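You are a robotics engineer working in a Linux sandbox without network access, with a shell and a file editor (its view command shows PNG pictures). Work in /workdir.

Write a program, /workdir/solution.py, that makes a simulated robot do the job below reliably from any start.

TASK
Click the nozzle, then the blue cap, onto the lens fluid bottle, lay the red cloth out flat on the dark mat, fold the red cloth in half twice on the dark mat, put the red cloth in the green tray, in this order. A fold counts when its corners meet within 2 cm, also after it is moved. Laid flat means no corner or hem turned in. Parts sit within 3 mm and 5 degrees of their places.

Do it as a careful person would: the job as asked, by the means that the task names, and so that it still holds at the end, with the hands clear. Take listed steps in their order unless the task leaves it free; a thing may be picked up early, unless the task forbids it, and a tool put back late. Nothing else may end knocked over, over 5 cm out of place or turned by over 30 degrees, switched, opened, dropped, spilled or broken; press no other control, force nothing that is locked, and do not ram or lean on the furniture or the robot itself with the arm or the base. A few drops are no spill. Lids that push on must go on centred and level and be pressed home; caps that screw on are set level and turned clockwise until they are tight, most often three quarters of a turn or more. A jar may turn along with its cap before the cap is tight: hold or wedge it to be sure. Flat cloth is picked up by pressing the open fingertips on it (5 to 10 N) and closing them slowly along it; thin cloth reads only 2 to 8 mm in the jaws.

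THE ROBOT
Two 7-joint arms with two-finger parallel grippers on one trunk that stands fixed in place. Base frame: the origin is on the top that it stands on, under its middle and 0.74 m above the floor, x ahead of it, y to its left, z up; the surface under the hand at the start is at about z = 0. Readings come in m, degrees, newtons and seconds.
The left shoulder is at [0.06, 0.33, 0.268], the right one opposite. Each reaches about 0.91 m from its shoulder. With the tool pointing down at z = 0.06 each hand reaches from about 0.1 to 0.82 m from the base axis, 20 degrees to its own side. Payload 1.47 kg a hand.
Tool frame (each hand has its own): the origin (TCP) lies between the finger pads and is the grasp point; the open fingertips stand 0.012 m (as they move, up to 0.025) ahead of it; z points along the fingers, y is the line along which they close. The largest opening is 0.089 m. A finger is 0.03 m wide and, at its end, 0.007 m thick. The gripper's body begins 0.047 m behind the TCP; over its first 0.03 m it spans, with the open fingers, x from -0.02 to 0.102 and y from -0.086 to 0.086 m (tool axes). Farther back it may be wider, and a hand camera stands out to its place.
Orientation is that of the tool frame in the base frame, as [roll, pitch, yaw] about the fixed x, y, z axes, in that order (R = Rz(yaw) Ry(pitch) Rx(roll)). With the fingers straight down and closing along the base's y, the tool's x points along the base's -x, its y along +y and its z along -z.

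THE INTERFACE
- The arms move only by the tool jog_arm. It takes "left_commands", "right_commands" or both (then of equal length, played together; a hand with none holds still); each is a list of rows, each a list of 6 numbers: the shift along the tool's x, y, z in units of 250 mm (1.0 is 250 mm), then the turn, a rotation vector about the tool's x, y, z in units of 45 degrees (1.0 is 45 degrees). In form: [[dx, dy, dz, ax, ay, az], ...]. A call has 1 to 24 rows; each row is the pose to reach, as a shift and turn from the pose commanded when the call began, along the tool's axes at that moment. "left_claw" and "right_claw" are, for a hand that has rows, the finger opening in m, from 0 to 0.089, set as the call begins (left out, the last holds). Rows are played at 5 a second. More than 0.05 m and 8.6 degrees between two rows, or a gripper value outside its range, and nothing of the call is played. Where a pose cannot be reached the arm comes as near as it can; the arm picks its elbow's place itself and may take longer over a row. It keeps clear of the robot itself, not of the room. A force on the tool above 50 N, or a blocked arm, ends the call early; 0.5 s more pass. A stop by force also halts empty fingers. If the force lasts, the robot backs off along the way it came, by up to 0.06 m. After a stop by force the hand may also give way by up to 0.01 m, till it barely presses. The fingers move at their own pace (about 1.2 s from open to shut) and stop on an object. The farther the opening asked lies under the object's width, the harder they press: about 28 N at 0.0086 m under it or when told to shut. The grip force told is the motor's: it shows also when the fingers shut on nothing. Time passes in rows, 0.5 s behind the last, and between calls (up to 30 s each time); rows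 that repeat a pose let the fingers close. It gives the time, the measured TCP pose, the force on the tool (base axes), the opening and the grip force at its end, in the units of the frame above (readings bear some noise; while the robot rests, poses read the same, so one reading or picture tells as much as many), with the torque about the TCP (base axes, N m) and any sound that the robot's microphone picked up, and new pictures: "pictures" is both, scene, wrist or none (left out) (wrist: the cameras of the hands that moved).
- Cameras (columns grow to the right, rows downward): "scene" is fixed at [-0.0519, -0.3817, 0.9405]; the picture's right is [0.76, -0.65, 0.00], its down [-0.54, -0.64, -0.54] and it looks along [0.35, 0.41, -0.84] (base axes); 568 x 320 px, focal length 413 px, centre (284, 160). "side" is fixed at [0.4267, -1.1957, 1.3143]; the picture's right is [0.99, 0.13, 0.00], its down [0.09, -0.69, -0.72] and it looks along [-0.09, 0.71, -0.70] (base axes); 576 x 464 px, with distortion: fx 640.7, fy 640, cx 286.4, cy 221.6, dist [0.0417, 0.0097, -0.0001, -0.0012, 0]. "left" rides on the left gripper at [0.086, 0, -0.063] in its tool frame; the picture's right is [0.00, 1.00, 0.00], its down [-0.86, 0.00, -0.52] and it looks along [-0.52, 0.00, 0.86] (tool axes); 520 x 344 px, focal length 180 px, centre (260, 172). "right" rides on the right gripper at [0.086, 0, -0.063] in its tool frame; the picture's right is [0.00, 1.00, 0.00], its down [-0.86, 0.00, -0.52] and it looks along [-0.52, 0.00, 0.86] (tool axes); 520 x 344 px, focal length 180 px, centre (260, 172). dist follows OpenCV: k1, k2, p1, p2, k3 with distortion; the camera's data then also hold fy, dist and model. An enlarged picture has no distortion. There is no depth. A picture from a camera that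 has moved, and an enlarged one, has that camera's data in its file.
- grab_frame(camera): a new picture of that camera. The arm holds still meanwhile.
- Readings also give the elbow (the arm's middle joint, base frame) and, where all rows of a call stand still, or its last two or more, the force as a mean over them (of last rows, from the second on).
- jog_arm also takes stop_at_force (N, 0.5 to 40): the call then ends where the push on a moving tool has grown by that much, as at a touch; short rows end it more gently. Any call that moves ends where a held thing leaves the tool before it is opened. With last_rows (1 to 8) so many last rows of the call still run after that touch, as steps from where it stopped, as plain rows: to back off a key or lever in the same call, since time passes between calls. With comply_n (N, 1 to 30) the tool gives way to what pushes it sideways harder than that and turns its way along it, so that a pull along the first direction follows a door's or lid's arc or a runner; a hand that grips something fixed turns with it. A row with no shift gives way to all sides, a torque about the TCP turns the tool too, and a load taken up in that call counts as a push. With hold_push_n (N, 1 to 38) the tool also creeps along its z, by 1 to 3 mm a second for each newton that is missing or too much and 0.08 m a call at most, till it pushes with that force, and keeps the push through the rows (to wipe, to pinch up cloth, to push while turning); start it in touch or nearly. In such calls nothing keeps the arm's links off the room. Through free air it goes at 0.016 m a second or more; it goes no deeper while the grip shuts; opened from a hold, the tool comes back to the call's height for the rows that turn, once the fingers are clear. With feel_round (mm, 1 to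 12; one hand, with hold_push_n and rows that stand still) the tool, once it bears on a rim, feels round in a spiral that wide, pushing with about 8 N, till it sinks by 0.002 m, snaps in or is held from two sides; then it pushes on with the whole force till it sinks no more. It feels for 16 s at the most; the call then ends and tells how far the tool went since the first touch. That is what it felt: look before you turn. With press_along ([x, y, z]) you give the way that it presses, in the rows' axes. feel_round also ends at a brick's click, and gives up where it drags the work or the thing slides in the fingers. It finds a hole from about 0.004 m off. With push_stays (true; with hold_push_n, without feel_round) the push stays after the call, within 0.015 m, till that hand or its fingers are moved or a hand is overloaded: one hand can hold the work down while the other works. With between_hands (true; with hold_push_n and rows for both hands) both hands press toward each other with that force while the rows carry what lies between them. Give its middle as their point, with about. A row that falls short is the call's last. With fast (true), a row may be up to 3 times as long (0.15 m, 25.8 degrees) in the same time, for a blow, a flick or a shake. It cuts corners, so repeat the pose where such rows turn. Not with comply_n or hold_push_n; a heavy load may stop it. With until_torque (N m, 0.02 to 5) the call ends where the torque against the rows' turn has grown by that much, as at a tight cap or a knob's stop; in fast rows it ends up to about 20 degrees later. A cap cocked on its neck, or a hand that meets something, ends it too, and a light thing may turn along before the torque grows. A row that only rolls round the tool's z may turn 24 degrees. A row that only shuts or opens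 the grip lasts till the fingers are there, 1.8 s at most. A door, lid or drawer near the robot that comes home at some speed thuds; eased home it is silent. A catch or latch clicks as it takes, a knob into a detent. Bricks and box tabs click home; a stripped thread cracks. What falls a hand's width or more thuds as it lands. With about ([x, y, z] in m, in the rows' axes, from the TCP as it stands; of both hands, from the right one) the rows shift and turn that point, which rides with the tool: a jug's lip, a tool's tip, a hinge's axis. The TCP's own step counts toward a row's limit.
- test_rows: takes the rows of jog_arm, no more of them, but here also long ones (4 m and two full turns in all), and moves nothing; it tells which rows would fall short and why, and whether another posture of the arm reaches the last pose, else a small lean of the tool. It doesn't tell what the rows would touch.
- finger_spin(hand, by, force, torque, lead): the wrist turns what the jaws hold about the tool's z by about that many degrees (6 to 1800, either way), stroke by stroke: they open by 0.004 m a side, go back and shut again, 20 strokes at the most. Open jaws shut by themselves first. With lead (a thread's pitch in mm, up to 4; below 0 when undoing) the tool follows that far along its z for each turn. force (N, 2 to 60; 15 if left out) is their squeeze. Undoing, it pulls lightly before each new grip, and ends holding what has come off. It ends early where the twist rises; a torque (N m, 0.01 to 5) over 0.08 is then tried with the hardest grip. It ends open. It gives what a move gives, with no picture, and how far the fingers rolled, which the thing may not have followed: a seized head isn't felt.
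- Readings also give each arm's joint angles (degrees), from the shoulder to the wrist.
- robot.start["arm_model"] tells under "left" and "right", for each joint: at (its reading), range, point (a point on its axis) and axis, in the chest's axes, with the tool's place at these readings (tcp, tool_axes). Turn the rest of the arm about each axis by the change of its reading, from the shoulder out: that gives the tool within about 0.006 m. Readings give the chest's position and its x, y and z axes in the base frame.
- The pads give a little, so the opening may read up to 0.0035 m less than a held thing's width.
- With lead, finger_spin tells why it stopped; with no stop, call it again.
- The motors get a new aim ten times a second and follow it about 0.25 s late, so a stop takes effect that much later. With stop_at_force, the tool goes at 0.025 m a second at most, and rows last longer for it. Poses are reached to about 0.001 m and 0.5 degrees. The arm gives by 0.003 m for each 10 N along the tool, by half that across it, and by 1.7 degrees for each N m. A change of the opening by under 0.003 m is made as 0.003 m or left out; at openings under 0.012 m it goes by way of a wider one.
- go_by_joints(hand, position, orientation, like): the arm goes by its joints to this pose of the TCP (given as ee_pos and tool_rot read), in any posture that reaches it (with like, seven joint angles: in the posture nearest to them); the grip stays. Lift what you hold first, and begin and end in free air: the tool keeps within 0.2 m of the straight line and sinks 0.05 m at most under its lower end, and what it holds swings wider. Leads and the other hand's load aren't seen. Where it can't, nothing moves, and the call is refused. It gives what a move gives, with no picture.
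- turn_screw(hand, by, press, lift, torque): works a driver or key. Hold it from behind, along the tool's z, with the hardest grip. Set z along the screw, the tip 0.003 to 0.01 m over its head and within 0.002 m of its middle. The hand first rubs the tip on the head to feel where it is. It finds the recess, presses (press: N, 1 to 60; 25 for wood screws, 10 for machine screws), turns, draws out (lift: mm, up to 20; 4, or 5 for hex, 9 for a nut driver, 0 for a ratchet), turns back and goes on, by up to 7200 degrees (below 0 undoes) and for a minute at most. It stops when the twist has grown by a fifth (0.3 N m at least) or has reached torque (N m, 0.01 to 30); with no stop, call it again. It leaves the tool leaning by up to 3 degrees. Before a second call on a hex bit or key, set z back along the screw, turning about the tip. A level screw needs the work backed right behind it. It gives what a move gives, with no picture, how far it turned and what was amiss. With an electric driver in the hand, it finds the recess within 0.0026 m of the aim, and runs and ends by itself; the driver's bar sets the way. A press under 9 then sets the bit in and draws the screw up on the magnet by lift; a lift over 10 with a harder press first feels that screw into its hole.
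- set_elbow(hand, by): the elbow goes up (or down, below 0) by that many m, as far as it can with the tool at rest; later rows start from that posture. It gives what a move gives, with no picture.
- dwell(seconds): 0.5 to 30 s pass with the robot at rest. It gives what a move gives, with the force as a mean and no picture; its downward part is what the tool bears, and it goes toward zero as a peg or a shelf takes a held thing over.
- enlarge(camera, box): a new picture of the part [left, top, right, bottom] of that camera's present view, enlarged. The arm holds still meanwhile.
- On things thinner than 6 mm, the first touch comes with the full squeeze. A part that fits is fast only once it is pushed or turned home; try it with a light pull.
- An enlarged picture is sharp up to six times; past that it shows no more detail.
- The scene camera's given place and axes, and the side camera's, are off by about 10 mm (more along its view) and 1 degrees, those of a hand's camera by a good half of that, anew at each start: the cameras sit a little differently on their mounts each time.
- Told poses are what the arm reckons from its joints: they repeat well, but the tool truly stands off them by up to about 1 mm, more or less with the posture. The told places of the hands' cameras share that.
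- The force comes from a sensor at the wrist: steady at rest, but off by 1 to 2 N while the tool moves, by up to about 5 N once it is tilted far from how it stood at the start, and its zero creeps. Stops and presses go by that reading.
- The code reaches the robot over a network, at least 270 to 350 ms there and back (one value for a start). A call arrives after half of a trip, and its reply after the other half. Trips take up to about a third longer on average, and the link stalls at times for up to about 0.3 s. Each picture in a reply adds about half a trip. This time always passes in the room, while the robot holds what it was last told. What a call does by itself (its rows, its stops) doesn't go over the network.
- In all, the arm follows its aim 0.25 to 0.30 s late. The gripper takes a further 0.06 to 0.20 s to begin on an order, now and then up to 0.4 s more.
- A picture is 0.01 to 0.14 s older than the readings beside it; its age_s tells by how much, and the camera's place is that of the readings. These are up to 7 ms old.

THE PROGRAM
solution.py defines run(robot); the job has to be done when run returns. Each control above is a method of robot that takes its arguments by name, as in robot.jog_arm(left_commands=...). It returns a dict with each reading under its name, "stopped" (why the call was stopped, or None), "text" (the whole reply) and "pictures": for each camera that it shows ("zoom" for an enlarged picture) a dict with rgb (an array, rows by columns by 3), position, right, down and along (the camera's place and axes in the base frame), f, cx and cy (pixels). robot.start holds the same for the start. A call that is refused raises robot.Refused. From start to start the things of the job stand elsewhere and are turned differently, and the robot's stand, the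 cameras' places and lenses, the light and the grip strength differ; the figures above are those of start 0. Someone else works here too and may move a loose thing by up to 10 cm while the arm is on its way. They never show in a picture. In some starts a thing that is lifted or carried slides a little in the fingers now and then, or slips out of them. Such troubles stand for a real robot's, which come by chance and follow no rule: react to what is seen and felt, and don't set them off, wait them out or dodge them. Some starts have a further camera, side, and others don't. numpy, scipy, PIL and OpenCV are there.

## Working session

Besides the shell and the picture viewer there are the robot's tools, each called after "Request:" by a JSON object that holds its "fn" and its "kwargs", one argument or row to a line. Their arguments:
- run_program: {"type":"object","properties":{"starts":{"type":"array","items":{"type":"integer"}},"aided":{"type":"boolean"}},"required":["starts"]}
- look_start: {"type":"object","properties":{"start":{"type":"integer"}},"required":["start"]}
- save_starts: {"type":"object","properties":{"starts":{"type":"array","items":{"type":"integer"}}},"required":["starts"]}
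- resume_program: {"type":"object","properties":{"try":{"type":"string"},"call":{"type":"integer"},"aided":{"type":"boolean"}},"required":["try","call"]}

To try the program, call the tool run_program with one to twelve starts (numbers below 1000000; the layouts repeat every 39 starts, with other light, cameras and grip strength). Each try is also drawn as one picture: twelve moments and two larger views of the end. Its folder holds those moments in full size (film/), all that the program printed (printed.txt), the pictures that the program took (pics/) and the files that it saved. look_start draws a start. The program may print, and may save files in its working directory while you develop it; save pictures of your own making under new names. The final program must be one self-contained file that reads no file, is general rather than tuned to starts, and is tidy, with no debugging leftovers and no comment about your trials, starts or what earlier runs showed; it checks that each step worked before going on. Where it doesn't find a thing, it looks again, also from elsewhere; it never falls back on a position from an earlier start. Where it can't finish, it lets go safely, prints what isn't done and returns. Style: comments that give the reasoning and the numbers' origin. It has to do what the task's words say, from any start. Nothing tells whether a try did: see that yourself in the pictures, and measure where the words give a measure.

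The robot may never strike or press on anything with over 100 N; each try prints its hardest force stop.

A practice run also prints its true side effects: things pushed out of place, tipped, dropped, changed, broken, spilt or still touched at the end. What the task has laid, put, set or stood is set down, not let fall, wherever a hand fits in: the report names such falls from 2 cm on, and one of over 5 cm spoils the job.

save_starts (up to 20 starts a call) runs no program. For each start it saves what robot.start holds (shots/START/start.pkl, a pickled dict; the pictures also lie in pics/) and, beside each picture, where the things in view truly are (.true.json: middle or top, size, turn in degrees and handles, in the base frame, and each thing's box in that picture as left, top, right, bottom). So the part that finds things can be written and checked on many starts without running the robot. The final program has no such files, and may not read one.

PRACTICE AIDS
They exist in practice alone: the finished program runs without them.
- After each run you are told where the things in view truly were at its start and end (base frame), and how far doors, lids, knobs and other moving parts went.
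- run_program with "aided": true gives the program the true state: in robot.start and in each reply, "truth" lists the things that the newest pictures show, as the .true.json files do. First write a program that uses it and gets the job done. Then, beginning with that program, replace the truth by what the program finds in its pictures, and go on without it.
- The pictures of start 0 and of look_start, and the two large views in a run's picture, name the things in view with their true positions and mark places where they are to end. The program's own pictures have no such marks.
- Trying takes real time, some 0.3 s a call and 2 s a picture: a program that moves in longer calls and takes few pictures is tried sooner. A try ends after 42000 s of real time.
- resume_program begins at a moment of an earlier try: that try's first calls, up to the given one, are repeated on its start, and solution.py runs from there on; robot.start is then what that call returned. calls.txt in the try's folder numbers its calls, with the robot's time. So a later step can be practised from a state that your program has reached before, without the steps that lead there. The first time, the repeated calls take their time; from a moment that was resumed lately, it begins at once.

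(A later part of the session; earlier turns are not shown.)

```bash
cd /workdir && cat dev/flatten.py dev/clothsee.py
```

```text
def grips_at(shape, tip, toward):
    """Places to pinch a tip, each with the azimuth of the ridge that the jaws will raise; the best first."""
    arms = sorted(tip.arms, key=lambda arm: -arm @ toward)
    if 72 < tip.angle < 108 and tip.chance > 0.3:
        # A square corner is taken just inside one hem, best with the ridge along the line that will be
        # pulled taut; a tab stays under the outer finger, which later draws the ridge out again.
        grips = [(tip.xy + along * 0.013 + across * 0.031, azimuth(-along)) for along, across in (arms, arms[::-1])]
        grips = [grip for grip in grips if shape.depth(grip[0]) > 0.007]
        if grips:
            return grips
    # Otherwise go in toward the bulk of the cloth nearby: a crease made close to a corner stays as a dog-ear.
    cloth = shape.plan.place(np.argwhere(shape.mask)[::5, ::-1])
    inward = unit(cloth[np.linalg.norm(cloth - tip.xy, axis=1) < 0.06].mean(axis=0) - tip.xy)
    if tip.angle > 140:
        return [(tip.xy + inward * 0.031, azimuth(inward) + 90 + turn) for turn in (0, 30, -30)]
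    return [(tip.xy + inward * 0.045, azimuth(-inward) + turn) for turn in (0, 35, -35)]


def pair_worth(shape, a, b):
    """How well two tips promise to open the cloth. Best are the two ends of one hem."""
    length, worth = dist(a.xy, b.xy), 0.0
    for tip, other in ((a, b), (b, a)):
        aside = np.degrees(np.arccos(np.clip(max(arm @ unit(other.xy - tip.xy) for arm in tip.arms), -1, 1)))
        worth += tip.chance * np.interp(aside, (12, 35), (2.0, 1.0))
    # Tips farther apart than a hem is long would fold the cloth to a triangle.
    return worth + np.interp(length, (0.15, 0.27, 0.305, 0.33), (0.0, 1.0, 1.0, -0.5 if shape.area < 0.4 * SIDE ** 2 else -2.5))


def hem_pairs(shape, corner):
    """(worth, corner, point) for points part of the way along a corner's two hems.

    Hung from such a pair, the cloth lets the corner's other hem fall straight, which brings out the next corner.
    """
    for way, length in itertools.product((1, -1), (0.17, 0.2, 0.145)):
        along = shape.follow(corner, way)
        beyond = along[np.linalg.norm(shape.line[along] - corner.xy, axis=1) > length]
        if len(beyond):
            point = Tip(shape, beyond[0])
            point.angle, point.chance = 180, 0.0
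            point.k = "h"  #DEV
            # Of a heap, hardly any other tip is what it seems.
            yield 2 * corner.chance + 8 * min(shape.straight_run(corner, way), 0.15) - 3 * abs(length - 0.17) \
                + (0.7 if shape.area < 0.4 * SIDE ** 2 else -0.4), corner, point


class Flattener(ClothWork):
    """Lays the cloth out flat on the mat."""

    def __init__(self, bench):
        super().__init__(bench)
        self.random = np.random.default_rng(0)
        self.last_held, self.missed, self.last_area, self.chanciness = [], [], 0.0, 0.0
        self.swept, self.pulls = [], 0
        # The flat cloth is to lie as far right as tray and bottle allow, for the right arm's reach.
        mat = self.room.mat
        for y in np.arange(max(mat.middle[1] - 0.06, 0.10), mat.middle[1] + 0.08, 0.01):
            sheet = Rectangle((0.41, y), 0, (SIDE + 0.08, SIDE))
            hem = np.linspace(*sheet.corners()[2:], 9)
            if self.room.tray.outside(hem).min() > 0.04 and sheet.outside(self.room.things["bottle"]) > 0.07:
                break
        self.place = sheet.middle

    def lay_flat(self):
        """Spread the cloth by its best corners until it lies open, then sweep out what is left."""
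        self.swept, self.pulls = [], 0
        for _ in range(ROUNDS):
            shape = self.view(tag="flat")
            try:
                if not self.improve(shape):
                    return shape
            except Setback as setback:
                print("Trying again:", setback)
        raise Failed("the cloth would not lie flat")

    def improve(self, shape):
        """Do the one thing that the cloth needs most. False if it lies flat already."""
        on_mat = self.room.mat.outside(shape.line).max() < 0 < self.room.tray.outside(shape.line).min() - 0.005
        lies_open = shape.area > 0.8 * SIDE ** 2 and shape.sides.min() > 0.22 and shape.missing.max() < 0.03
        if on_mat and lies_open:
            faults = self.faults(shape)
            LOG("FAULTS", [(round(1000 * f[0]), f[1], f[2]) for f in faults if f[0] > 0.008])  #DEV
            if self.sweep_worst(shape, faults, self.swept):
                return True
            # A corner that was once turned in keeps a slight curl, which shortens its lane.
            if max(faults)[0] < 0.014:
                self.pulls += 1
                return self.pulls <= 2 and self.square_up(shape)
        # What sweeping leaves is folded under. A large flap falls open when the cloth hangs; a
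        # small one has set, and has to come to the top.
        stuck = shape.area < self.last_area + 0.03 * SIDE ** 2
        turn_over = on_mat and lies_open and (stuck or shape.area > 0.97 * SIDE ** 2)
        plans = self.plan_spread(shape, stuck, turn_over, self.last_held)
        self.swept, self.pulls, self.last_held, self.last_area = [], 0, [], 0.0 if turn_over else shape.area
        for poses, path, way in itertools.islice(plans, 3):
            if self.feasible(poses, path):
                self.spread(poses, path, way)
                return True
        self.fetch(shape)
        return True

    def feasible(self, poses, path):
        """Bring the hands over their grips, and ask the robot whether it could go on from there."""
        try:
            self.hover(poses)
        except Setback:
            return False
        return self.bench.can_go({hand: [poses[hand]] + steps for hand, steps in by_hand(path).items()})

    def fetch(self, shape):
        """Lift the cloth by one tip, so that it unfolds by its weight, and draw it out on the mat."""
        options = []
        for tip in shape.tips:
            worth = tip.chance + 0.2 * self.random.random()
            for xy, ridge in grips_at(shape, tip, tip.arms[0])[:2]:
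                for hand in HANDS:
                    for yaw in (ridge, ridge + 180):
                        pose = astride(hand, xy, yaw)
                        # In the end the cloth trails behind the hand as it lay, with the same face up.
                        last = pose.yaw + wrap(azimuth(-self.DRAW[hand]) - azimuth(tip.inward))
                        twist = abs(last - arm_azimuth(hand, self.place))
                        if self.grip_room({hand: pose}) > 0:
                            cost = np.linalg.norm(pose.lean) / 30 + max(twist - 100, 0) / 200 + arm_radius(hand, xy)
                            options.append((worth - cost - 30 * strain({hand: pose}), hand, pose, last))
        if not options:
            raise Failed("the cloth shows no tip to take it by")
        _, hand, pose, last = max(options, key=lambda option: option[0])
        mark(self, [pose.xy], "fetch " + hand[0])  #DEV
        self.hover({hand: pose})
        if self.pinch({hand: pose}):
            self.draw_out(hand, last)
        else:
            self.withdraw([hand])

    DRAW = {"left": heading(80), "right": heading(-80)}     # each hand draws toward its own side

    def draw_out(self, hand, yaw):
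        """Carry the cloth, hanging from one hand, to the other side of the mat and draw it back across."""
        bench, way = self.bench, self.DRAW[hand]
        held = bench.aim[hand].but(lean=(0, 0))
        yaw = np.clip(yaw, *(arm_azimuth(hand, self.place) + np.array([-125, 125])))
        middle = self.room.mat.middle
        ends = [Pose(self.place + way * 0.15 + (-0.05, 0.03 + aside), 0.03, yaw) for aside in np.arange(0, 0.08, 0.01)]
        end = max(ends, key=lambda end: min(self.room.margin({hand: within_reach(hand, end.but(xy=end.xy + way * 0.02))}), 0.008)).xy
        start = end - way * 0.335
        start[1] = np.clip(start[1], middle[1] - 0.13, bench.parking["left"].xy[1] - 0.22)
        # Hanging by a corner the cloth is 0.41 m long; from 0.54 m it clears the bottle.
        high = [held.but(z=0.25), held.but(z=0.54), Pose((held.xy + start) / 2, 0.54, (held.yaw + yaw) / 2),
                Pose(start, 0.48, yaw)]
        self.carry([{hand: pose} for pose in high], rest=5)
        low = [Pose(start + way * 0.01, 0.40, yaw)] + [Pose(end + way * run, z, yaw) for run, z in ((-0.025, 0.07), (0.005, 0.045), (0, 0.03))]
        self.carry([{hand: pose} for pose in low], speed=0.15)
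        self.unpinch([hand], way)
        self.room.things["cloth"] = self.place

    def plan_spread(self, shape, stuck, turn_over, last_held):
        """Grips on pairs of tips that the two hands can take, with the way to carry them; the most promising first."""
        offers = [(pair_worth(shape, a, b), a, b) for a, b in itertools.combinations(shape.tips, 2)]
        offers += [pair for tip in shape.tips if tip.chance > 0.4 and not turn_over for pair in hem_pairs(shape, tip)]
        pairs = []
        for worth, a, b in offers:
            # The same two tips again would only bring the same result.
            again = sum(min(dist(xy, a.xy), dist(xy, b.xy)) < 0.07 for xy in last_held) == 2
            missed = sum(min(dist(xy, a.xy), dist(xy, b.xy)) < 0.05 for xy in self.missed)
            if dist(a.xy, b.xy) > 0.12 and worth > 0:
                pairs.append((worth + self.chanciness * self.random.random() - 2.0 * (again and stuck) - missed, a, b))
        self.chanciness = min(self.chanciness + 0.1, 0.5)
        for _, a, b in sorted(pairs, key=lambda pair: -pair[0])[:12]:
            ways = [*self.ways_to_hang(shape, a, b, turn_over), *self.ways_to_hang(shape, b, a, turn_over)]
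            if ways:
                LOG("PAIR", a.k, b.k, round(dist(a.xy, b.xy), 2), "worth %.2f" % _, "over", turn_over)  #DEV
                yield max(ways, key=lambda option: option[0])[1:]

    def stances(self, shape, hand, tip, toward):
        """(cost, pose) for the ways in which a hand can stand on a tip."""
        for rank, (xy, ridge) in enumerate(grips_at(shape, tip, toward)):
            for flip, lean in itertools.product((0, 180), (0, 12)):
                # Hands that stand close have to lean away from each other.
                pose = astride(hand, xy, ridge + flip, heading(ridge) * lean * np.sign(heading(ridge) @ toward))
                if self.grip_room({hand: pose}) > 0.002:
                    yield rank / 200 + flip / 90000 + np.linalg.norm(pose.lean) / 1500, pose

    def ways_to_hang(self, shape, left, right, turn_over):
        """Workable ways (score, grips, path, direction of the lay) for these tips in these hands."""
        line = unit(left.xy - right.xy)
        if abs(wrap(90 - azimuth(line))) > 115:
            return
        stances = itertools.product(self.stances(shape, "left", left, -line), self.stances(shape, "right", right, line))
        grips = ((a + b, dict(zip(HANDS, poses))) for (a, b), poses in
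                 sorted((tuple(zip(*pair)) for pair in stances), key=lambda pair: sum(pair[0])))
        for cost, poses in itertools.islice((grip for grip in grips if self.grip_room(grip[1]) > 0.002), 6):
            # Drawn on the way that it already trails, the cloth keeps the same face up.
            middle, turn = midpoint(poses), wrap(90 - bearing(poses))
            way = 1 if ((middle - shape.middle) @ heading(-turn) > -0.02) != turn_over else -1
            hang = np.array([0.225 if way > 0 else self.room.mat.middle[0] + 0.18, self.place[1]])
            # Off the mat the cloth goes up first, to pass over the bottle.
            shares = np.linspace(0, 1, 7) ** (1 if self.room.mat.outside(shape.middle) < 0 else 2.2)
            path = [carried(upright(poses), middle + (hang - middle) * t, z, turn * t)
                    for t, z in zip(shares, (0.14, 0.25, 0.36, 0.38, 0.38, 0.38, 0.38))]
            # Near the end of its range a wrist stops turning along, and the cloth twists instead.
            twist = 0.0
            for step, share in zip(path, shares):
                for hand, limits in (("left", (-150, 140)), ("right", (-105, 190))):
                    free, middle_yaw = step[hand].yaw, arm_azimuth(hand, step[hand].xy)
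                    yaw = free + (np.clip(free, *limits) - free) * min(1, 3 * share)
                    step[hand].yaw = np.clip(yaw, middle_yaw - 163, middle_yaw + 163)
                    twist = max(twist, abs(step[hand].yaw - free))
            steps = [poses] + [eased(step) for step in path]
            halfway = [{hand: a[hand].toward(b[hand], 0.5) for hand in HANDS} for a, b in zip(steps, steps[1:])]
            room = min(self.path_room(path), *(self.room.margin(step) + 0.005 for step in halfway))
            if room > 0.002:
                room = min(room, 0.01) + min(self.path_room(self.lay_path(path[-1], way, self.place[1])[-1:]), 0) / 2
                yield room - (abs(turn) + 10 * twist) / 30000 - cost, poses, path, way

    @staticmethod
    def lay_path(poses, way, y):
        """The cloth hangs 0.245 m long; drawing it 0.04 m farther than that pulls it straight."""
        return [carried(upright(poses), np.array([midpoint(poses)[0] + way * run, y]), z)
                for run, z in ((0.02, 0.31), (0.245, 0.07), (0.29, 0.045), (0.285, 0.03))]

    def pull_taut(self):
        """Part the hands until the cloth between them pulls with 2 N, then ease off."""
        bench = self.bench
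        poses = dict(bench.aim)
        middle, z = midpoint(poses), poses["left"].z
        # Grips on opposite corners are 0.35 m apart; a pull along that line would skew the weave.
        bench.move(carried(poses, middle, z, wider=0.34 - width(poses)), speed=0.025, stop_at_force=2)
        return carried(poses, middle, z, wider=width(bench.aim) - 0.005 - width(poses))

    def spread(self, poses, path, way):
        """Hang the cloth from two tips, pull them apart and draw it down flat across the mat."""
        bench = self.bench
        mark(self, [p.xy for p in poses.values()], "way %d" % way)  #DEV
        held = self.pinch(poses)
        self.missed = [] if len(held) == 2 else self.missed + [poses[hand].xy for hand in HANDS if hand not in held]
        if len(held) < 2:
            return self.unpinch(HANDS)
        self.carry(path)
        taut = self.pull_taut()
        held = self.holding(HANDS)
        LOG("TAUT %.3f" % width(taut), held)  #DEV
        if len(held) < 2:
            for hand in HANDS:
                if hand not in held:
                    bench.park(hand)
            for hand in held:
                self.draw_out(hand, bench.aim[hand].yaw)
            return
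        bench.move(taut, rest=5)
        lays = [self.lay_path(taut, way, self.place[1] + aside) for aside in np.arange(0, 0.09, 0.01)]
        lay = max(lays, key=lambda lay: min(self.path_room(lay[1:]), 0.008))
        self.carry(lay, speed=0.15)
        self.last_held = [bench.aim[hand].xy for hand in HANDS]
        self.unpinch(HANDS, (way, 0))
        self.room.things["cloth"] = midpoint(lay[-1]) - (way * 0.11, 0)

    def faults(self, shape):
        """(shortfall, side, share) for the lanes along both hems and the middle, toward each side."""
        return [(SIDE - np.ptp(shape.span(*shape.lane(side, share))), side, share)
                for side in range(4) for share in (0.02, 0.5, 0.98)]

    def sweep_worst(self, shape, faults, swept):
        """Sweep along the lane that falls shortest, unless that has proved of no use. True if it swept."""
        options = []
        for shortfall, side, share in faults:
            start, end = shape.lane(side, share)
            # The fault lies at the end where the outline falls back, or else where the shading is uneven.
            cut = dist(start, end) - shape.span(start, end)[1]
            start, end = shape.lane(side, np.clip(share, 0.06, 0.94))
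            way = unit(end - start)
            rough = shape.roughness(end - way * 0.08, end - way * 0.006)
            in_vain = [was for xy, along, was in swept if was < shortfall + 0.004
                       and dist(xy, end) < 0.06 and (along @ way > 0.7 or shortfall > 0.014)]
            if shortfall > 0.008 and not in_vain and sum(was < shortfall + 0.004 for _, _, was in swept[-2:]) < 2:
                options.append((shortfall + 2 * cut + rough / 50, shortfall, start, end))
        for _, shortfall, start, end in sorted(options, key=lambda option: -option[0]):
            way = unit(end - start)
            # The finger starts behind the free edge of anything that is folded back, and runs out past the hem.
            if len(swept) < 5 and self.sweep(start + way * 0.045, end - way * (shortfall + 0.035), start + way * (SIDE + 0.012)):
                swept.append((end, way, shortfall))
                return True
        return False

    def sweep(self, pin, start, end):
        """Hold the cloth down with one hand and slide the other's fingertips over it. False if they can't."""
        bench, way, options = self.bench, unit(end - start), []
        for hand in HANDS:
            for lean, side, turn in np.ndindex(3, 2, 4):
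                poses = {hand: by_fingertips(hand, start, azimuth(way) + 90 + 180 * side, way * 12 * lean),
                         OTHER[hand]: by_fingertips(OTHER[hand], pin, azimuth(way) + 90 * turn)}
                last = within_reach(hand, poses[hand].but(xy=poses[hand].xy + end - start))
                room = min(self.grip_room(poses), self.grip_room({**poses, hand: last}))
                options.append((min(room, 0.015) - strain(poses), room, hand, poses, last))
        _, room, hand, poses, last = max(options, key=lambda option: option[0])
        LOG("SWEEP room %.3f" % room, hand, start, end)  #DEV
        if room < 0:
            return False
        mark(self, [start, end], "sweep")  #DEV
        self.hover(poses)
        self.set_on(poses, 0.012)
        bench.stay([OTHER[hand]], 3, hold_push_n=8)
        bench.stay([hand], 2, hold_push_n=3)
        bench.move({hand: last.but(z=bench.aim[hand].z)}, speed=0.04, rest=1, hold_push_n=3)
        self.withdraw(HANDS)
        return True

    def square_up(self, shape):
        """Pull the shorter diagonal out: a woven cloth keeps a skew, which would part the folded corners."""
        diagonals = np.linalg.norm(shape.corners[:2] - shape.corners[2:], axis=1)
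        LOG("SKEW", diagonals)  #DEV
        if np.ptp(diagonals) < 0.006:
            return False
        ends = shape.corners[int(np.argmin(diagonals))::2]
        for a, b in (ends, ends[::-1]):
            way = unit(b - a)
            if self.sweep(a + way * 0.04, b - way * 0.04, b + way * (np.ptp(diagonals) / 2 + 0.006 - 0.04)):
                return True
        return False

SIDE = 0.29     # the cloth is a square of this side


class Tip:
    """A point where the cloth's outline turns outward sharply."""

    def __init__(self, shape, index):
        line, count = shape.line, len(shape.line)
        self.index = index
        fits = []
        for way in (1, -1):
            arm = line[(index + way * np.arange(3, 15)) % count]
            middle = arm.mean(axis=0)
            axis = np.linalg.svd(arm - middle)[2][0]
            fits.append((middle, axis * np.sign(axis @ (arm[-1] - arm[0]))))
        (p, a), (q, b) = fits
        self.arms = (a, b)
        self.angle = float(np.degrees(np.arccos(np.clip(a @ b, -1, 1))))
        self.inward = unit(a + b + 0.01 * left_of(a - b))
        self.xy = line[index]
        apex = p + a * np.linalg.lstsq(np.c_[a, -b], q - p, rcond=None)[0][0]
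        if dist(apex, self.xy) < 0.005:
            self.xy = apex
        # The odds of a true corner lying flat fall with the sheen and with the angle's distance from
        # a right one (a logistic fit on tips whose kind was known).
        odds = np.exp(-2.7 - min(abs(self.angle - 88), 40) / 19) / (self.sheen(shape) + 0.005)
        self.chance = odds / (1 + odds)

    def sheen(self, shape):
        """How pale the rim is near the tip: a fold shines where it turns down, a hem doesn't."""
        near = (self.index + np.arange(-14, 15)) % len(shape.line)
        inward = np.array([unit(left_of(shape.line[(k + 2) % len(shape.line)] - shape.line[k - 2])) for k in near])
        # Cuts across the outline, from 4 mm outside to 10 mm inside.
        rgb = shape.plan.sample(shape.line[near, None] + np.linspace(-0.004, 0.01, 15)[:, None] * inward[:, None]) + 1
        pale = rgb[..., 1:].mean(axis=-1)
        rim = pale[:, 3:10].max(axis=1) - np.maximum(pale[:, 0], pale[:, -3:].mean(axis=1))
        body = (pale / rgb[..., 0])[:, 7:]
        return np.maximum(rim, 0).mean() / np.median(rgb[:, -4:, 0]) + np.clip(body - np.percentile(body, 20), 0, 1).mean()


class Shape:
    """The cloth as one picture shows it from above."""

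    def __init__(self, plan, mask):
        self.plan, self.mask = plan, mask
        self.area = mask.sum() * plan.step ** 2
        self.middle = plan.place(np.argwhere(mask).mean(axis=0)[::-1])
        raw = ndimage.gaussian_filter1d(plan.place(outline(mask)), 1.2, axis=0, mode="wrap")
        if cv2.contourArea(raw.astype(np.float32), oriented=True) < 0:
            raw = raw[::-1]
        raw = np.vstack([raw, raw[:1]])
        run = np.r_[0, np.cumsum(np.linalg.norm(np.diff(raw, axis=0), axis=1))]
        # The outline runs counterclockwise with a point every 2 mm.
        self.line = np.stack([np.interp(np.arange(0, run[-1], 0.002), run, raw[:, k]) for k in (0, 1)], axis=1)
        ahead, behind = np.roll(self.line, -7, axis=0) - self.line, self.line - np.roll(self.line, 7, axis=0)
        turn = np.degrees(np.arctan2(behind[:, 0] * ahead[:, 1] - behind[:, 1] * ahead[:, 0],
                                     np.sum(behind * ahead, axis=1)))
        peaks = (turn > 35) & (turn == ndimage.maximum_filter1d(turn, 15, mode="wrap"))
        self.tips = [Tip(self, index) for index in np.flatnonzero(peaks)]
        self.whole = not (cv2.dilate(mask.astype(np.uint8), disc(4)) & ~plan.seen).any()
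        self.corners = self.fit_corners()
        self.sides = np.linalg.norm(np.roll(self.corners, -1, axis=0) - self.corners, axis=1)
        self.missing = np.array([-self.depth(corner) for corner in self.corners])

    def fit_corners(self):
        """Counterclockwise corners of the four straight lines that follow the outline best."""
        box = Rectangle.around(self.line).corners()
        corners = box
        for _ in range(2):
            along = np.roll(corners, -1, axis=0) - corners
            length = np.maximum(np.linalg.norm(along, axis=1), 1e-6)
            offset = self.line[:, None] - corners
            share = np.sum(offset * along, axis=2) / length ** 2
            away = np.abs(offset[..., 0] * along[:, 1] - offset[..., 1] * along[:, 0]) / length
            fits = []
            for side in range(4):
                points = self.line[(away.argmin(axis=1) == side) & (np.abs(share[:, side] - 0.5) < 0.4)]
                if len(points) < 10:
                    return box
                fits.append(cv2.fitLine((points * 1000).astype(np.float32), cv2.DIST_HUBER, 1.0, 0.01, 0.01)[:, 0])
            corners = np.array([(a[2:] + a[:2] * np.linalg.lstsq(np.c_[a[:2], -b[:2]], b[2:] - a[2:], rcond=None)[0][0])
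                                for a, b in zip(np.roll(fits, 1, axis=0), fits)], float) / 1000
            if np.abs(corners - box).max() > 0.05:
                return box
        return corners

    def follow(self, tip, way):
        """Indices of the outline's points from a tip on, counterclockwise (way 1) or clockwise (-1)."""
        return (tip.index + way * np.arange(150)) % len(self.line)

    def straight_run(self, tip, way):
        """How far from a tip the outline stays within 8 mm of a straight line."""
        points = self.line[self.follow(tip, way)] - tip.xy
        bent = (k for k in range(10, 150) if np.abs(points[:k] @ left_of(unit(points[k]))).max() > 0.008)
        return float(np.linalg.norm(points[next(bent, -1)]))

    def lane(self, side, share):
        """The ends of a line right across the cloth, from the opposite side to a place along this one."""
        a, b, c, d = np.roll(self.corners, -side, axis=0)
        return d + (c - d) * share, a + (b - a) * share

    def span(self, start, end):
        """How far from `start` toward `end` the cloth begins and ends, in a band 4 mm wide."""
        way, offsets = unit(end - start), self.line - start
        runs = (offsets @ way)[np.abs(offsets @ left_of(way)) < 0.002]
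        return (runs.min(), runs.max()) if len(runs) else (0.0, 0.0)

    def roughness(self, start, end):
        """How much the cloth's shading varies along a line; ridges and loose hems raise it."""
        light = np.log(self.plan.sample(np.linspace(start, end, 30)[None])[0, :, 0] + 5)
        return float(np.abs(np.diff(ndimage.gaussian_filter1d(light, 1))).sum())

    def depth(self, xy):
        """How far inside the outline a point lies (below 0: outside)."""
        return cv2.pointPolygonTest((self.line * 1000).astype(np.float32), tuple(np.asarray(xy) * 1000.0), True) / 1000


def find_cloth(picture, mat, around, reach, step=0.001, z=0.002):
    """The largest red patch near a place, or None. Other clothes lie left of the mat and don't count."""
    plan = Plan(picture, np.asarray(around) - reach, np.asarray(around) + reach, step, z)
    rgb = cv2.GaussianBlur(plan.rgb, (0, 0), 0.7)
    red = redness(rgb) * plan.seen
    patches = blobs(cv2.morphologyEx((red > 0.2).astype(np.uint8), cv2.MORPH_OPEN, disc(2)))
    core = next((patch for patch in itertools.islice(patches, 3)
                 if np.all(plan.place(np.argwhere(patch).mean(axis=0)[::-1]) < mat.middle + 0.28)), None)
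    if core is None or core.sum() * step ** 2 < 0.004:
        return None
    mask = red > 0.5 * np.median(red[core])
    # Where the cloth slopes away from the camera it shines pale pink, while the table is yellowish.
    r, g, b = np.moveaxis(rgb, -1, 0)
    pink = (r - g - np.abs(g - b) > 0.06 * r) & (g > 1.2 * np.median(g[core])) & plan.seen
    mask |= pink & (ndimage.distance_transform_edt(~mask) * step < 0.008)
    mask = cv2.morphologyEx(mask.astype(np.uint8), cv2.MORPH_CLOSE, disc(2))
    return Shape(plan, ndimage.binary_fill_holes(next(m for m in blobs(mask) if (m & core).any())))
```

```bash
cd /workdir && cat dev/devtools.py dev/aid.py dev/aid2.py dev/aid3.py dev/r18.py dev/space.py
```

```text
# ---------------------------------------------------------------- dev only
import time, json, pickle, traceback
np.set_printoptions(precision=4, suppress=True, linewidth=200)
_LOG=open('log.txt','w'); _T0=time.time()
def LOG(*a): print(*a,file=_LOG,flush=True)
def extra(r):
    return ' / '.join(l for l in r['text'].split('\n') if not l.startswith(('time','left_','right_','chest')) and 'joints allow' not in l)
class Spy:
    """wraps robot: logs each call, keeps truth"""
    def __init__(s,robot):
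        s._r=robot; s.start=robot.start; s.Refused=robot.Refused; s.truth={}; s.n=0; s._t(robot.start)
    def _t(s,r):
        for t in r.get('truth') or []: s.truth[t['name']]=t
    def __getattr__(s,name):
        f=getattr(s._r,name)
        def g(**kw):
            r=f(**kw); s._t(r); s.n+=1
            if name in ('jog_arm','go_by_joints','dwell','set_elbow'):
                hs=[h for h in HANDS if h+'_commands' in kw or kw.get('hand')==h] or HANDS
                o={k:v for k,v in kw.items() if not k.endswith('commands') and k not in ('like','orientation','position')}
                LOG(f"  #{s.n} {name} t{r['time']} real{time.time()-_T0:.0f}",o,*[f"| {h[0]} n{len(kw.get(h+'_commands',[]))} {r[h+'_ee_pos']} F{r[h+'_contact_force']} w{r[h+'_grip_width']} g{r[h+'_grasp_force']} J{[round(j) for j in r[h+'_joint angles']]}" for h in hs],extra(r)[:260])
            return r
        return g
def truecloth(a,tag=''):
    a.note(a.robot.grab_frame(camera='scene')) if 'red cloth' not in a.robot.truth or tag!='nopic' else None
    t=a.robot.truth['red cloth']; LOG(tag,'CLOTH',t['own_corners'],'open',t['lies_open'],'top',t['top_z']); return np.array(t['own_corners'])
def project(pic,P):
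    d=np.asarray(P,float)-pic['position']; z=d@pic['along']
    return np.stack([pic['cx']+pic['f']*(d@pic['right'])/z, pic['cy']+pic['f']*(d@pic['down'])/z],-1)
def snap(a,cam,P=None,zoom=1,name=None):
    pic=a.note(a.robot.grab_frame(camera=cam))['pictures'][cam]
    if P is not None:
        u,v=project(pic,P); H,W=pic['rgb'].shape[:2]; w,h=W/zoom,H/zoom
        l=np.clip(u-w/2,0,W-w); t=np.clip(v-h/2,0,H-h)
        pic=a.robot.enlarge(camera=cam,box=[int(l),int(t),int(l+w),int(t+h)])['pictures']['zoom']
    if name: cv2.imwrite(f'v_{name}.png',pic['rgb'][:,:,::-1])
    return pic
def variant(robot):
    return int(abs(robot.start['right_ee_pos'][0]*1e4+robot.start['left_ee_pos'][1]*1e4))

class Var:
    def __init__(s): s.rng=np.random.default_rng(0); s.now={}
    def pick(s,name,opts):
        v=opts[int(s.rng.integers(len(opts)))]; s.now[name]=v; LOG('PICK',name,v); return v
V=Var(); DATA=[]; COUNT=[0]
def spread_of(C): return max(dist(a,b) for a in C for b in C)
def truth(w,tag,shot=False):
    b=w.bench; pic=b.note(b.robot.grab_frame(camera='scene'))['pictures']['scene']; t=b.robot.truth['red cloth']; C=np.array(t['own_corners'])
    if shot:
        u,v=project(pic,(C.mean(0)+b.aim['right'].p)/2); l=np.clip(u-130,0,568-260); tp=np.clip(v-73,0,320-146)
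        z=b.robot.enlarge(camera='scene',box=[int(l),int(tp),int(l+260),int(tp+146)])['pictures']['zoom']; cv2.imwrite(f's_{COUNT[0]:02d}_{tag}.jpg',z['rgb'][:,:,::-1])
    LOG('TRUTH',tag,C.tolist(),'open',t['lies_open'],'top',t['top_z'],'d',[round(dist(C[i],C[j])*1000) for i,j in ((0,1),(1,2),(2,3),(3,0),(0,2),(1,3))]); return C
def keep(w,hand,tag):
    b=w.bench; pic=b.picture(hand); DATA.append(dict(tag=tag,n=COUNT[0],pic=pic.data,mount=b.mounts[hand],truth=b.robot.truth['red cloth'],hand=hand,aim={h:(p.p,p.yaw,p.lean) for h,p in b.aim.items()}))
def label(w,sh,pic,hand,tag):
    b=w.bench; t=b.robot.truth['red cloth']; C=np.array(t['own_corners']); COUNT[0]+=1
    for tip in sh.tips:
        d=np.linalg.norm(C[:,:2]-tip.xy,axis=1); tip.k=int(np.argmin(d)) if d.min()<0.011 else None; tip.high=tip.k is not None and C[tip.k,2]>0.004
    LOG('LOOK',COUNT[0],tag,'call',b.robot.n,'t',b.reading['time'],'area %.3f'%(sh.area/SIDE**2),'open',t['lies_open'],'top',t['top_z'],'sides',(sh.sides*1000).round(),'miss',(sh.missing*1000).round(),'d',[round(dist(C[i],C[j])*1000) for i,j in ((0,1),(1,2),(2,3),(3,0),(0,2),(1,3))],[(tp.k,round(tp.angle)) for tp in sh.tips],'box',(Rectangle.around(sh.line).size*1000).round(),'tray',b.robot.truth['green tray']['centre'][:2])
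    DATA.append(dict(tag=tag,n=COUNT[0],pic=pic.data,mount=b.mounts[hand],truth=t,mid=sh.middle)); pickle.dump(DATA,open('data.pkl','wb'))
    im=np.ascontiguousarray(np.clip(sh.plan.rgb,0,255).astype(np.uint8)[::-1,:,::-1]); w=V; w.im=im; w.plan=sh.plan; w.name=f'v_{COUNT[0]:02d}{tag}.jpg'; sh.C=C
    for q in C: x,y=sh.plan.cell(q[:2]).astype(int); cv2.circle(im,(x,len(im)-1-y),3,(0,255,255),-1)
    cv2.putText(im,'%.2f'%t['lies_open'],(420,40),0,1.1,(255,255,255),2); cv2.imwrite(w.name,im)
def mark(w,pts,note=''):
    w=V
    for p in pts: x,y=w.plan.cell(p).astype(int); cv2.circle(w.im,(x,len(w.im)-1-y),8,(255,255,0),2)
    cv2.putText(w.im,note,(10,505),0,1.1,(255,255,255),2); cv2.imwrite(w.name,w.im)
def setup(robot,assemble=True):
    b=Bench(Spy(robot)); V.rng=np.random.default_rng(variant(robot)); b.survey(); r=b.room; T=b.robot.truth
    pickle.dump((b.mounts,r.mat.middle,r.mat.yaw,r.mat.size),open('calib.pkl','wb'))
    if assemble:
        a=Assembler(b)
        for part in (NOZZLE,CAP): a.fit(part); check(a,'DONE')
        LOG('STAGE assembled',b.reading['time'])
    else: r.things['bottle']=np.array(T['lens fluid bottle']['centre'][:2])
    r.things['cloth']=r.mat.middle+(-0.1,-0.45); return b
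ORDER=[None]
def true_now(w):
    b=w.bench; b.note(b.robot.grab_frame(camera='scene')); return b.robot.truth['red cloth']
def sort_corners(w,sh,poses):
    u=heading(bearing(poses)); e=-left_of(u); C=sh.C[:,:2]-midpoint(poses)
    if np.ptp(C@u)>0.2: ORDER[0]=sorted(range(4),key=lambda k:(C[k]@u<0,C[k]@e<0)); ORDER[1:]=[1]   # frontL backL frontR backR
    else:
        bottom=(ORDER[0][0],ORDER[0][2]); ORDER[0]=sorted(range(4),key=lambda k:(C[k]@e<0,(k not in bottom)==(C[k]@e>0))); ORDER[1:]=[2]  # outer front, inner front, ...
    LOG('OFF before',ORDER[1],'e',(C[ORDER[0]]@e*1000).round().astype(int).tolist(),'u',(C[ORDER[0]]@u*1000).round().astype(int).tolist())
def offsets(w,tag,way):
    t=true_now(w); C=np.array(t['own_corners'])[ORDER[0]]; b=w.bench; P=C[:,:2]-(b.aim['right'].xy if tag[0]=='c' else np.zeros(2) if tag in ('t0','t1') else midpoint(b.aim))
    sp=spread_of(C) if ORDER[1]==2 else max(dist(C[0],C[1]),dist(C[2],C[3]))
    LOG('OFF',tag,ORDER[1],'e',(P@way*1000).round().astype(int).tolist(),'u',(P@left_of(way)*1000).round().astype(int).tolist(),'z',(C[:,2]*1000).round().astype(int).tolist(),'top',t['top_z'],'spread',round(sp*1000))

NAMES={'bottle':'lens fluid bottle','nozzle':'white dropper nozzle','blue cap':'blue dropper cap'}
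def tr(b,name):
    t=b.robot.truth.get(name); return t and (t['centre'],t['yaw'],t['tilt'])
SEEN=[]; DROPS={}
def saw(w,part,tag,close,sight):
    b=w.bench; t=b.robot.truth.get(NAMES[part.name]); n=len(SEEN); foot,share,axis=sight.foot,sight.share,sight.axis
    c=foot+axis*(0.037 if part.name=='bottle' else part.height/2)
    e=(c-t['centre'])*1000 if t else np.zeros(3); R=b.measured('right').R
    LOG('SAW',n,part.name,tag,'z%.2f'%close.position[2],'share %.2f %.2f'%(share,sight.score),'err',e.round(1),'axis',round(np.degrees(np.arccos(axis[2]))),round(azimuth(axis)),'true',t and t['tilt'])
    SEEN.append(dict(part=part.name,tag=tag,pic=close.data,mount=b.mounts['right'],truth=t,foot=foot,axis=axis,pose=(b.measured('right').p,R)))
    im=np.ascontiguousarray(close.rgb[:,:,::-1])
    for p in part.silhouette(close,foot,axis)[0][::3]: cv2.circle(im,tuple(np.rint(p).astype(int).tolist()),1,(0,0,255),-1)
    cv2.imwrite(f'a_{n:03d}{tag}{share:.2f}.jpg',im)
def check(w,tag):
    b=w.bench; T=b.robot.truth
    if not T: LOG('CHECK',tag,'snaps',b.snaps); return
    b.note(b.robot.grab_frame(camera='right'))
    B=np.array(T[NAMES['bottle']]['centre'])*(1,1,0)
    LOG('CHECK',tag,'snaps',b.snaps,'B',B[:2],T[NAMES['bottle']]['tilt'],*[(((T[NAMES[n]]['centre']-B)*1000).round().tolist(),T[NAMES[n]]['tilt']) for n in ('nozzle','blue cap') if NAMES[n] in T])
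def drop(w,part):
    """test only: let the part fall on the way"""
    if not DROPS.get(part.name): return
    DROPS[part.name]-=1; b=w.bench; rs=np.random.RandomState(variant(b.robot)+DROPS[part.name]+len(part.name)); a=b.aim['right']
    B=b.room.things['bottle']; xy=B+unit(np.array([.27,.03])-B)*.1
    b.move({'right':within_reach('right',a.but(xy=xy,z=.14,lean=heading(a.yaw)*rs.uniform(25,50)))}); b.stay(['right'],claw=.045); LOG('DROPPED')
def peek(w,tag,hand='right'):
    if ORDER[1]!=2: return
    b=w.bench; pic=b.picture(hand); pose=b.measured(hand)
    box=pose.p+np.array(list(itertools.product((0.015,),(-0.055,0.055),(-0.012,0.075))))@pose.R.T
    z=b.close_up(hand,pic,box,0); PEEK[0]+=1; cv2.imwrite(f'p_{PEEK[0]:03d}_{tag}.jpg',z.rgb[:,:,::-1])
    DATA.append(dict(tag='peek_'+tag,n=PEEK[0],pic=z.data,mount=b.mounts[hand],truth=b.robot.truth['red cloth'],pose=(pose.p,pose.R)))
PEEK=[0]
def lanes(fo,sh,front):
    s=fo.closed_side(sh,front); f=lambda side,sh_:round(1000*np.ptp(sh.span(*sh.lane(side%4,sh_))))
    LOG('LANES along',[f(s,x) for x in (.04,.25,.5,.75,.96)],'across(from open)',[f(s+1,x) for x in (.94,.75,.5,.25,.08)],'area %.3f'%(sh.area/SIDE**2))
def cycle(b,fl,fo,out):
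    n0=COUNT[0]; sh=fl.lay_flat(); LOG('STAGE flat',COUNT[0]-n0); out.append('flat%d'%(COUNT[0]-n0))
    closed=fo.fold_once(sh)
    if closed is None: LOG('STAGE fold1 none'); out.append('none1'); return
    for k in range(2):
        sh=fo.view(tag='strip'); LOG('STAGE fold1'); front=None; lanes(fo,sh,closed)
        if not (0.115<sh.sides.min() and np.sort(sh.sides)[1]<0.17 and np.sort(sh.sides)[2]>0.26): out.append('badstrip'); return
        front=fo.fold_again(sh,closed)
        if front is not None: break
        LOG('STAGE fold2 none'); out.append('none2')
    if front is None: return
    def look(tag,code):
        sh=fo.view(tag=tag); LOG('STAGE',tag,'spread %.0f'%(1000*spread_of(sh.C))); out.append(code+'%.0f'%(1000*spread_of(sh.C))); lanes(fo,sh,front); return sh
    for k in range(2):
        sh=look('packet','P')
        if sh.sides.max()>0.2: return
        way=fo.to_tray(sh,front)
        if way is not None: break
        out.append('nocarry'); V.now['stand']=False
    else: return
    front=way; sh=look('tray','T')
    T=b.robot.truth['green tray']; b.room.tray=Rectangle(T['centre'][:2],T['yaw'],(0.222,0.222))
def run(robot):
    out=[]
    try:
        b=setup(robot,ASSEMBLE); fl=Flattener(b); fo=Folder(b); LOG('PLACE',fl.place)
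        for n in range(CYCLES):
            if time.time()-_T0>LIMIT: break
            try: cycle(b,fl,fo,out)
            except Setback as e: LOG('SETBACK',e); out.append('setback')
    except (Failed,robot.Refused) as e: LOG('EXC',repr(e)[:300]); out.append('EXC')
    except Exception: LOG('EXC',traceback.format_exc()); out.append('BUG')
    pickle.dump(DATA,open('data.pkl','wb')); print(*out)
CYCLES=2; LIMIT=1100; ROUNDS=16; ASSEMBLE=False


def body(hand, pose):
    """Balls (x, y, z, radius) that cover the arm at this pose, with its elbow up.

    The hand's sizes are those told for the gripper and its camera; upper arm (0.298 m) and forearm
    (0.351 m) come from the arm model.
    """
    R, shoulder = pose.R, SHOULDER[hand]
    own = np.array([[0, 0, 0.005, 0.025], [0, 0.055, -0.055, 0.032], [0, -0.055, -0.055, 0.032],
                    [0.075, 0.025, -0.075, 0.035], [0.075, -0.025, -0.075, 0.035],
                    [0, 0, -0.09, 0.05], [0, 0, -0.14, 0.05], [0, 0, -0.19, 0.05], [0, 0, -0.25, 0.055]])
    flange = pose.p - 0.247 * R[:, 2] - shoulder
    wrist = flange - 0.076 * unit(flange - R[:, 2] * (flange @ R[:, 2]))
    span = np.linalg.norm(wrist)
    along = (0.298 ** 2 - 0.351 ** 2 + span ** 2) / (2 * span)
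    up = unit(np.array([0, 0, span ** 2]) - wrist * wrist[2])
    elbow = wrist / span * along + up * np.sqrt(max(0.298 ** 2 - along ** 2, 0))
    links = np.vstack([np.linspace(wrist, elbow, 7), np.linspace(elbow, 0 * elbow, 6)[1:]]) + shoulder
    # The links are 0.12 m thick, and the robot keeps 0.04 m more away from its shoulders.
    radii = np.r_[np.full(6, 0.06), np.linspace(0.06, 0.10, 6)]
    return np.vstack([np.c_[pose.p + own[:, :3] @ R.T, own[:, 3]], np.c_[links, radii]])


def gap(balls, others):
    between = np.linalg.norm(balls[:, None, :3] - others[None, :, :3], axis=2)
    return float((between - balls[:, None, 3] - others[None, :, 3]).min())


def post(xy, height, radius):
    return np.array([[xy[0], xy[1], z, radius] for z in np.arange(0, height + 0.001, radius)])


class Room:
    """What is known of the table: the mat, the tray and the places of the small things."""

    def __init__(self):
        self.mat = self.tray = None
        self.things = {}

    def rim(self):
        """Balls that cover the tray's rim."""
        corners = self.tray.corners()
        points = np.linspace(corners, np.roll(corners, 1, axis=0), 12).reshape(-1, 2)
        return np.c_[points, np.full((len(points), 2), TRAY_HEIGHT / 2)]

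    def before_wall(self, balls):
        """A wall stands 10 cm behind the mat, and further right a window sill juts out to 6 cm."""
        free = np.where(balls[:, 1] - balls[:, 3] < self.mat.middle[1] - 0.1, 0.055, 0.085)
        return float((self.mat.middle[0] + self.mat.size[0] / 2 + free - balls[:, 0] - balls[:, 3]).min())

    def off_wall(self, hand, pose):
        """The pose, leant back about the fingertips as far as the arm's reach and the wall ask for."""
        for lean in range(0, 36, 3):
            leant = within_reach(hand, pose.but(lean=pose.lean + (lean, 0)))
            leant = leant.but(xy=pose.xy - FINGERTIP * (leant.R - pose.R)[:2, 2])
            if self.before_wall(body(hand, leant)) > 0.003:
                break
        return leant

    def arm_room(self, hand, pose):
        """How far, in m, an arm at this pose is from the ends of its joints, the wall and the robot's posts."""
        own = body(hand, pose)
        return min(0.645 - stretch(hand, pose), stretch(hand, pose) - 0.138,
                   (168 - abs(pose.yaw - arm_azimuth(hand, pose.xy))) / 1000, self.before_wall(own),
                   gap(own[:9], np.vstack([post((0, 0), 0.3, 0.035), post(SHOULDER[hand], 0.27, 0.065)])))

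    def margin(self, poses):
        """The least room, in m, that hands at work on the cloth have at these poses; below 0 they can't be there."""
        balls = {hand: body(hand, pose) for hand, pose in poses.items()}
        room = [gap(*balls.values())] if len(balls) == 2 else []
        for hand, pose in poses.items():
            room += [self.arm_room(hand, pose), arm_radius(hand, pose.xy) - 0.15,
                     gap(balls[hand], post(self.things["bottle"], 0.08, 0.026)) - 0.01]
            if pose.z < 0.055:
                room += [abs(self.tray.outside(pose.xy)) - 0.025, gap(balls[hand][1:9], self.rim())]
        return min(room)
```

```bash
cd /workdir && grep -h -E "OFF|PINCH|PICK|RAISE|LANES|STAGE" runs/045_start10/log.txt | tail -42 | cut -c1-170; ls runs | tail -14 | tr '\n' ' '; cat tools/dry.py | head -70
```

```text
044_start8 044_start9 045_start11 045_start12 045_start14 045_start18 045_start19 045_start2 045_start21 045_start22 045_start3 045_start4 045_start6 045_start7 import sys,json,glob,time,os,pickle,collections
os.chdir('/tmp'); g={}; exec(open('/workdir/solution.py').read(),g); globals().update(g)
out=[]; g['LOG']=lambda *a:out.append(' '.join(map(str,a)))
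for n in ('mark','offsets','sort_corners','keep','peek'): g[n]=lambda *a,**k:None
g['DEEP']=0.04
class Dry(Bench):
    def __init__(s,start):
        T={}
        for f in glob.glob(f'/workdir/shots/{start%39}/pics/*.true.json'):
            for t in json.load(open(f))['things']: T[t['name']]=t
        r=s.room=Room(); r.mat=Rectangle(T['dark mat']['top'][:2],0,(0.45,0.5)); r.tray=Rectangle(T['green tray']['centre'][:2],T['green tray']['yaw'],(0.222,0.222)); r.things=dict(bottle=np.array(T['lens fluid bottle']['centre'][:2]),cloth=0)
        s.parking={'left':Pose((0.26,max(0.48,r.mat.middle[1]+0.36)),0.28,10),'right':Pose((0.33,-0.27),0.30,0)}; s.aim=dict(s.parking); s.worst=1; s.reading=collections.defaultdict(float)
    def play(s,paths,claw=None,**o):
        for i in range(0,len(next(iter(paths.values()))),2):
            m=s.room.margin({**s.aim,**{h:p[i] for h,p in paths.items()}})
            if m<s.worst: s.worst=m; s.at={h:(p[i].p.round(2),round(p[i].yaw)) for h,p in paths.items()}
        for h,p in paths.items(): s.aim[h]=p[-1]
        return True
    def go(s,h,p): s.aim[h]=p; return True
    def can_go(s,g): return True
    def touch(s,h,p,t=0): s.aim[h]=p
    def opening(s,h): return 0.003
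if __name__=='__main__':
  for f in sorted(glob.glob('/workdir/runs/%s*/data.pkl'%sys.argv[1])):
    st=int(f.split('start')[1].split('/')[0]); row=[]
    for d in pickle.load(open(f,'rb')):
        if 'mid' not in d: continue
        b=Dry(st); sh=find_cloth(Picture(d['pic'],d['mount']),b.room.mat,d['mid'],0.26); C=np.array(d['truth']['own_corners'])
        for t in sh.tips: q=np.linalg.norm(C[:,:2]-t.xy,axis=1); t.k=int(np.argmin(q)) if q.min()<0.011 else None
        b=Dry(st); fl=Flattener(b); fo=Folder(b); out.clear(); V.now['stand']=True; t0=time.time()
        if d['tag']=='strip': r=('F2' if fo.fold_again(sh,heading(35)) is not None else 'noF2')
        elif d['tag']=='packet': r=('T'+[l for l in out if l.startswith('CARRY')][0][10:] if fo.to_tray(sh,heading(-60)) is not None else 'noT')
        elif d['tag']=='flat':
            it=iter([sh]); fl.view=lambda tag:next(it)
            try: fl.lay_flat(); r='F1' if fo.fold_once(sh) is not None else 'noF1'
            except StopIteration:
                p=[l for l in out if l.startswith(('PAIR','SWEEP'))]; r=('sw' if p[-1].startswith('SW') else 'p'+''.join(x[0] for x in p[-1].split()[1:3])+('o' if 'True' in p[-1] else '')) if p else 'fetch'
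        else: continue
        if len(row)>8 and r[0] in 'ps': continue
        row.append('%.2f:%s%s%s'%(d['truth']['lies_open'],r,'{%d}'%(time.time()-t0) if time.time()-t0>4 else '','(%d)'%(b.worst*1000) if b.worst<-0.005 else ''))
        if b.worst<-0.008 and len(sys.argv)>2: print('    ',row[-1],b.at)
    print(st,*row)grep: runs/045_start10/log.txt: No such file or directory
```

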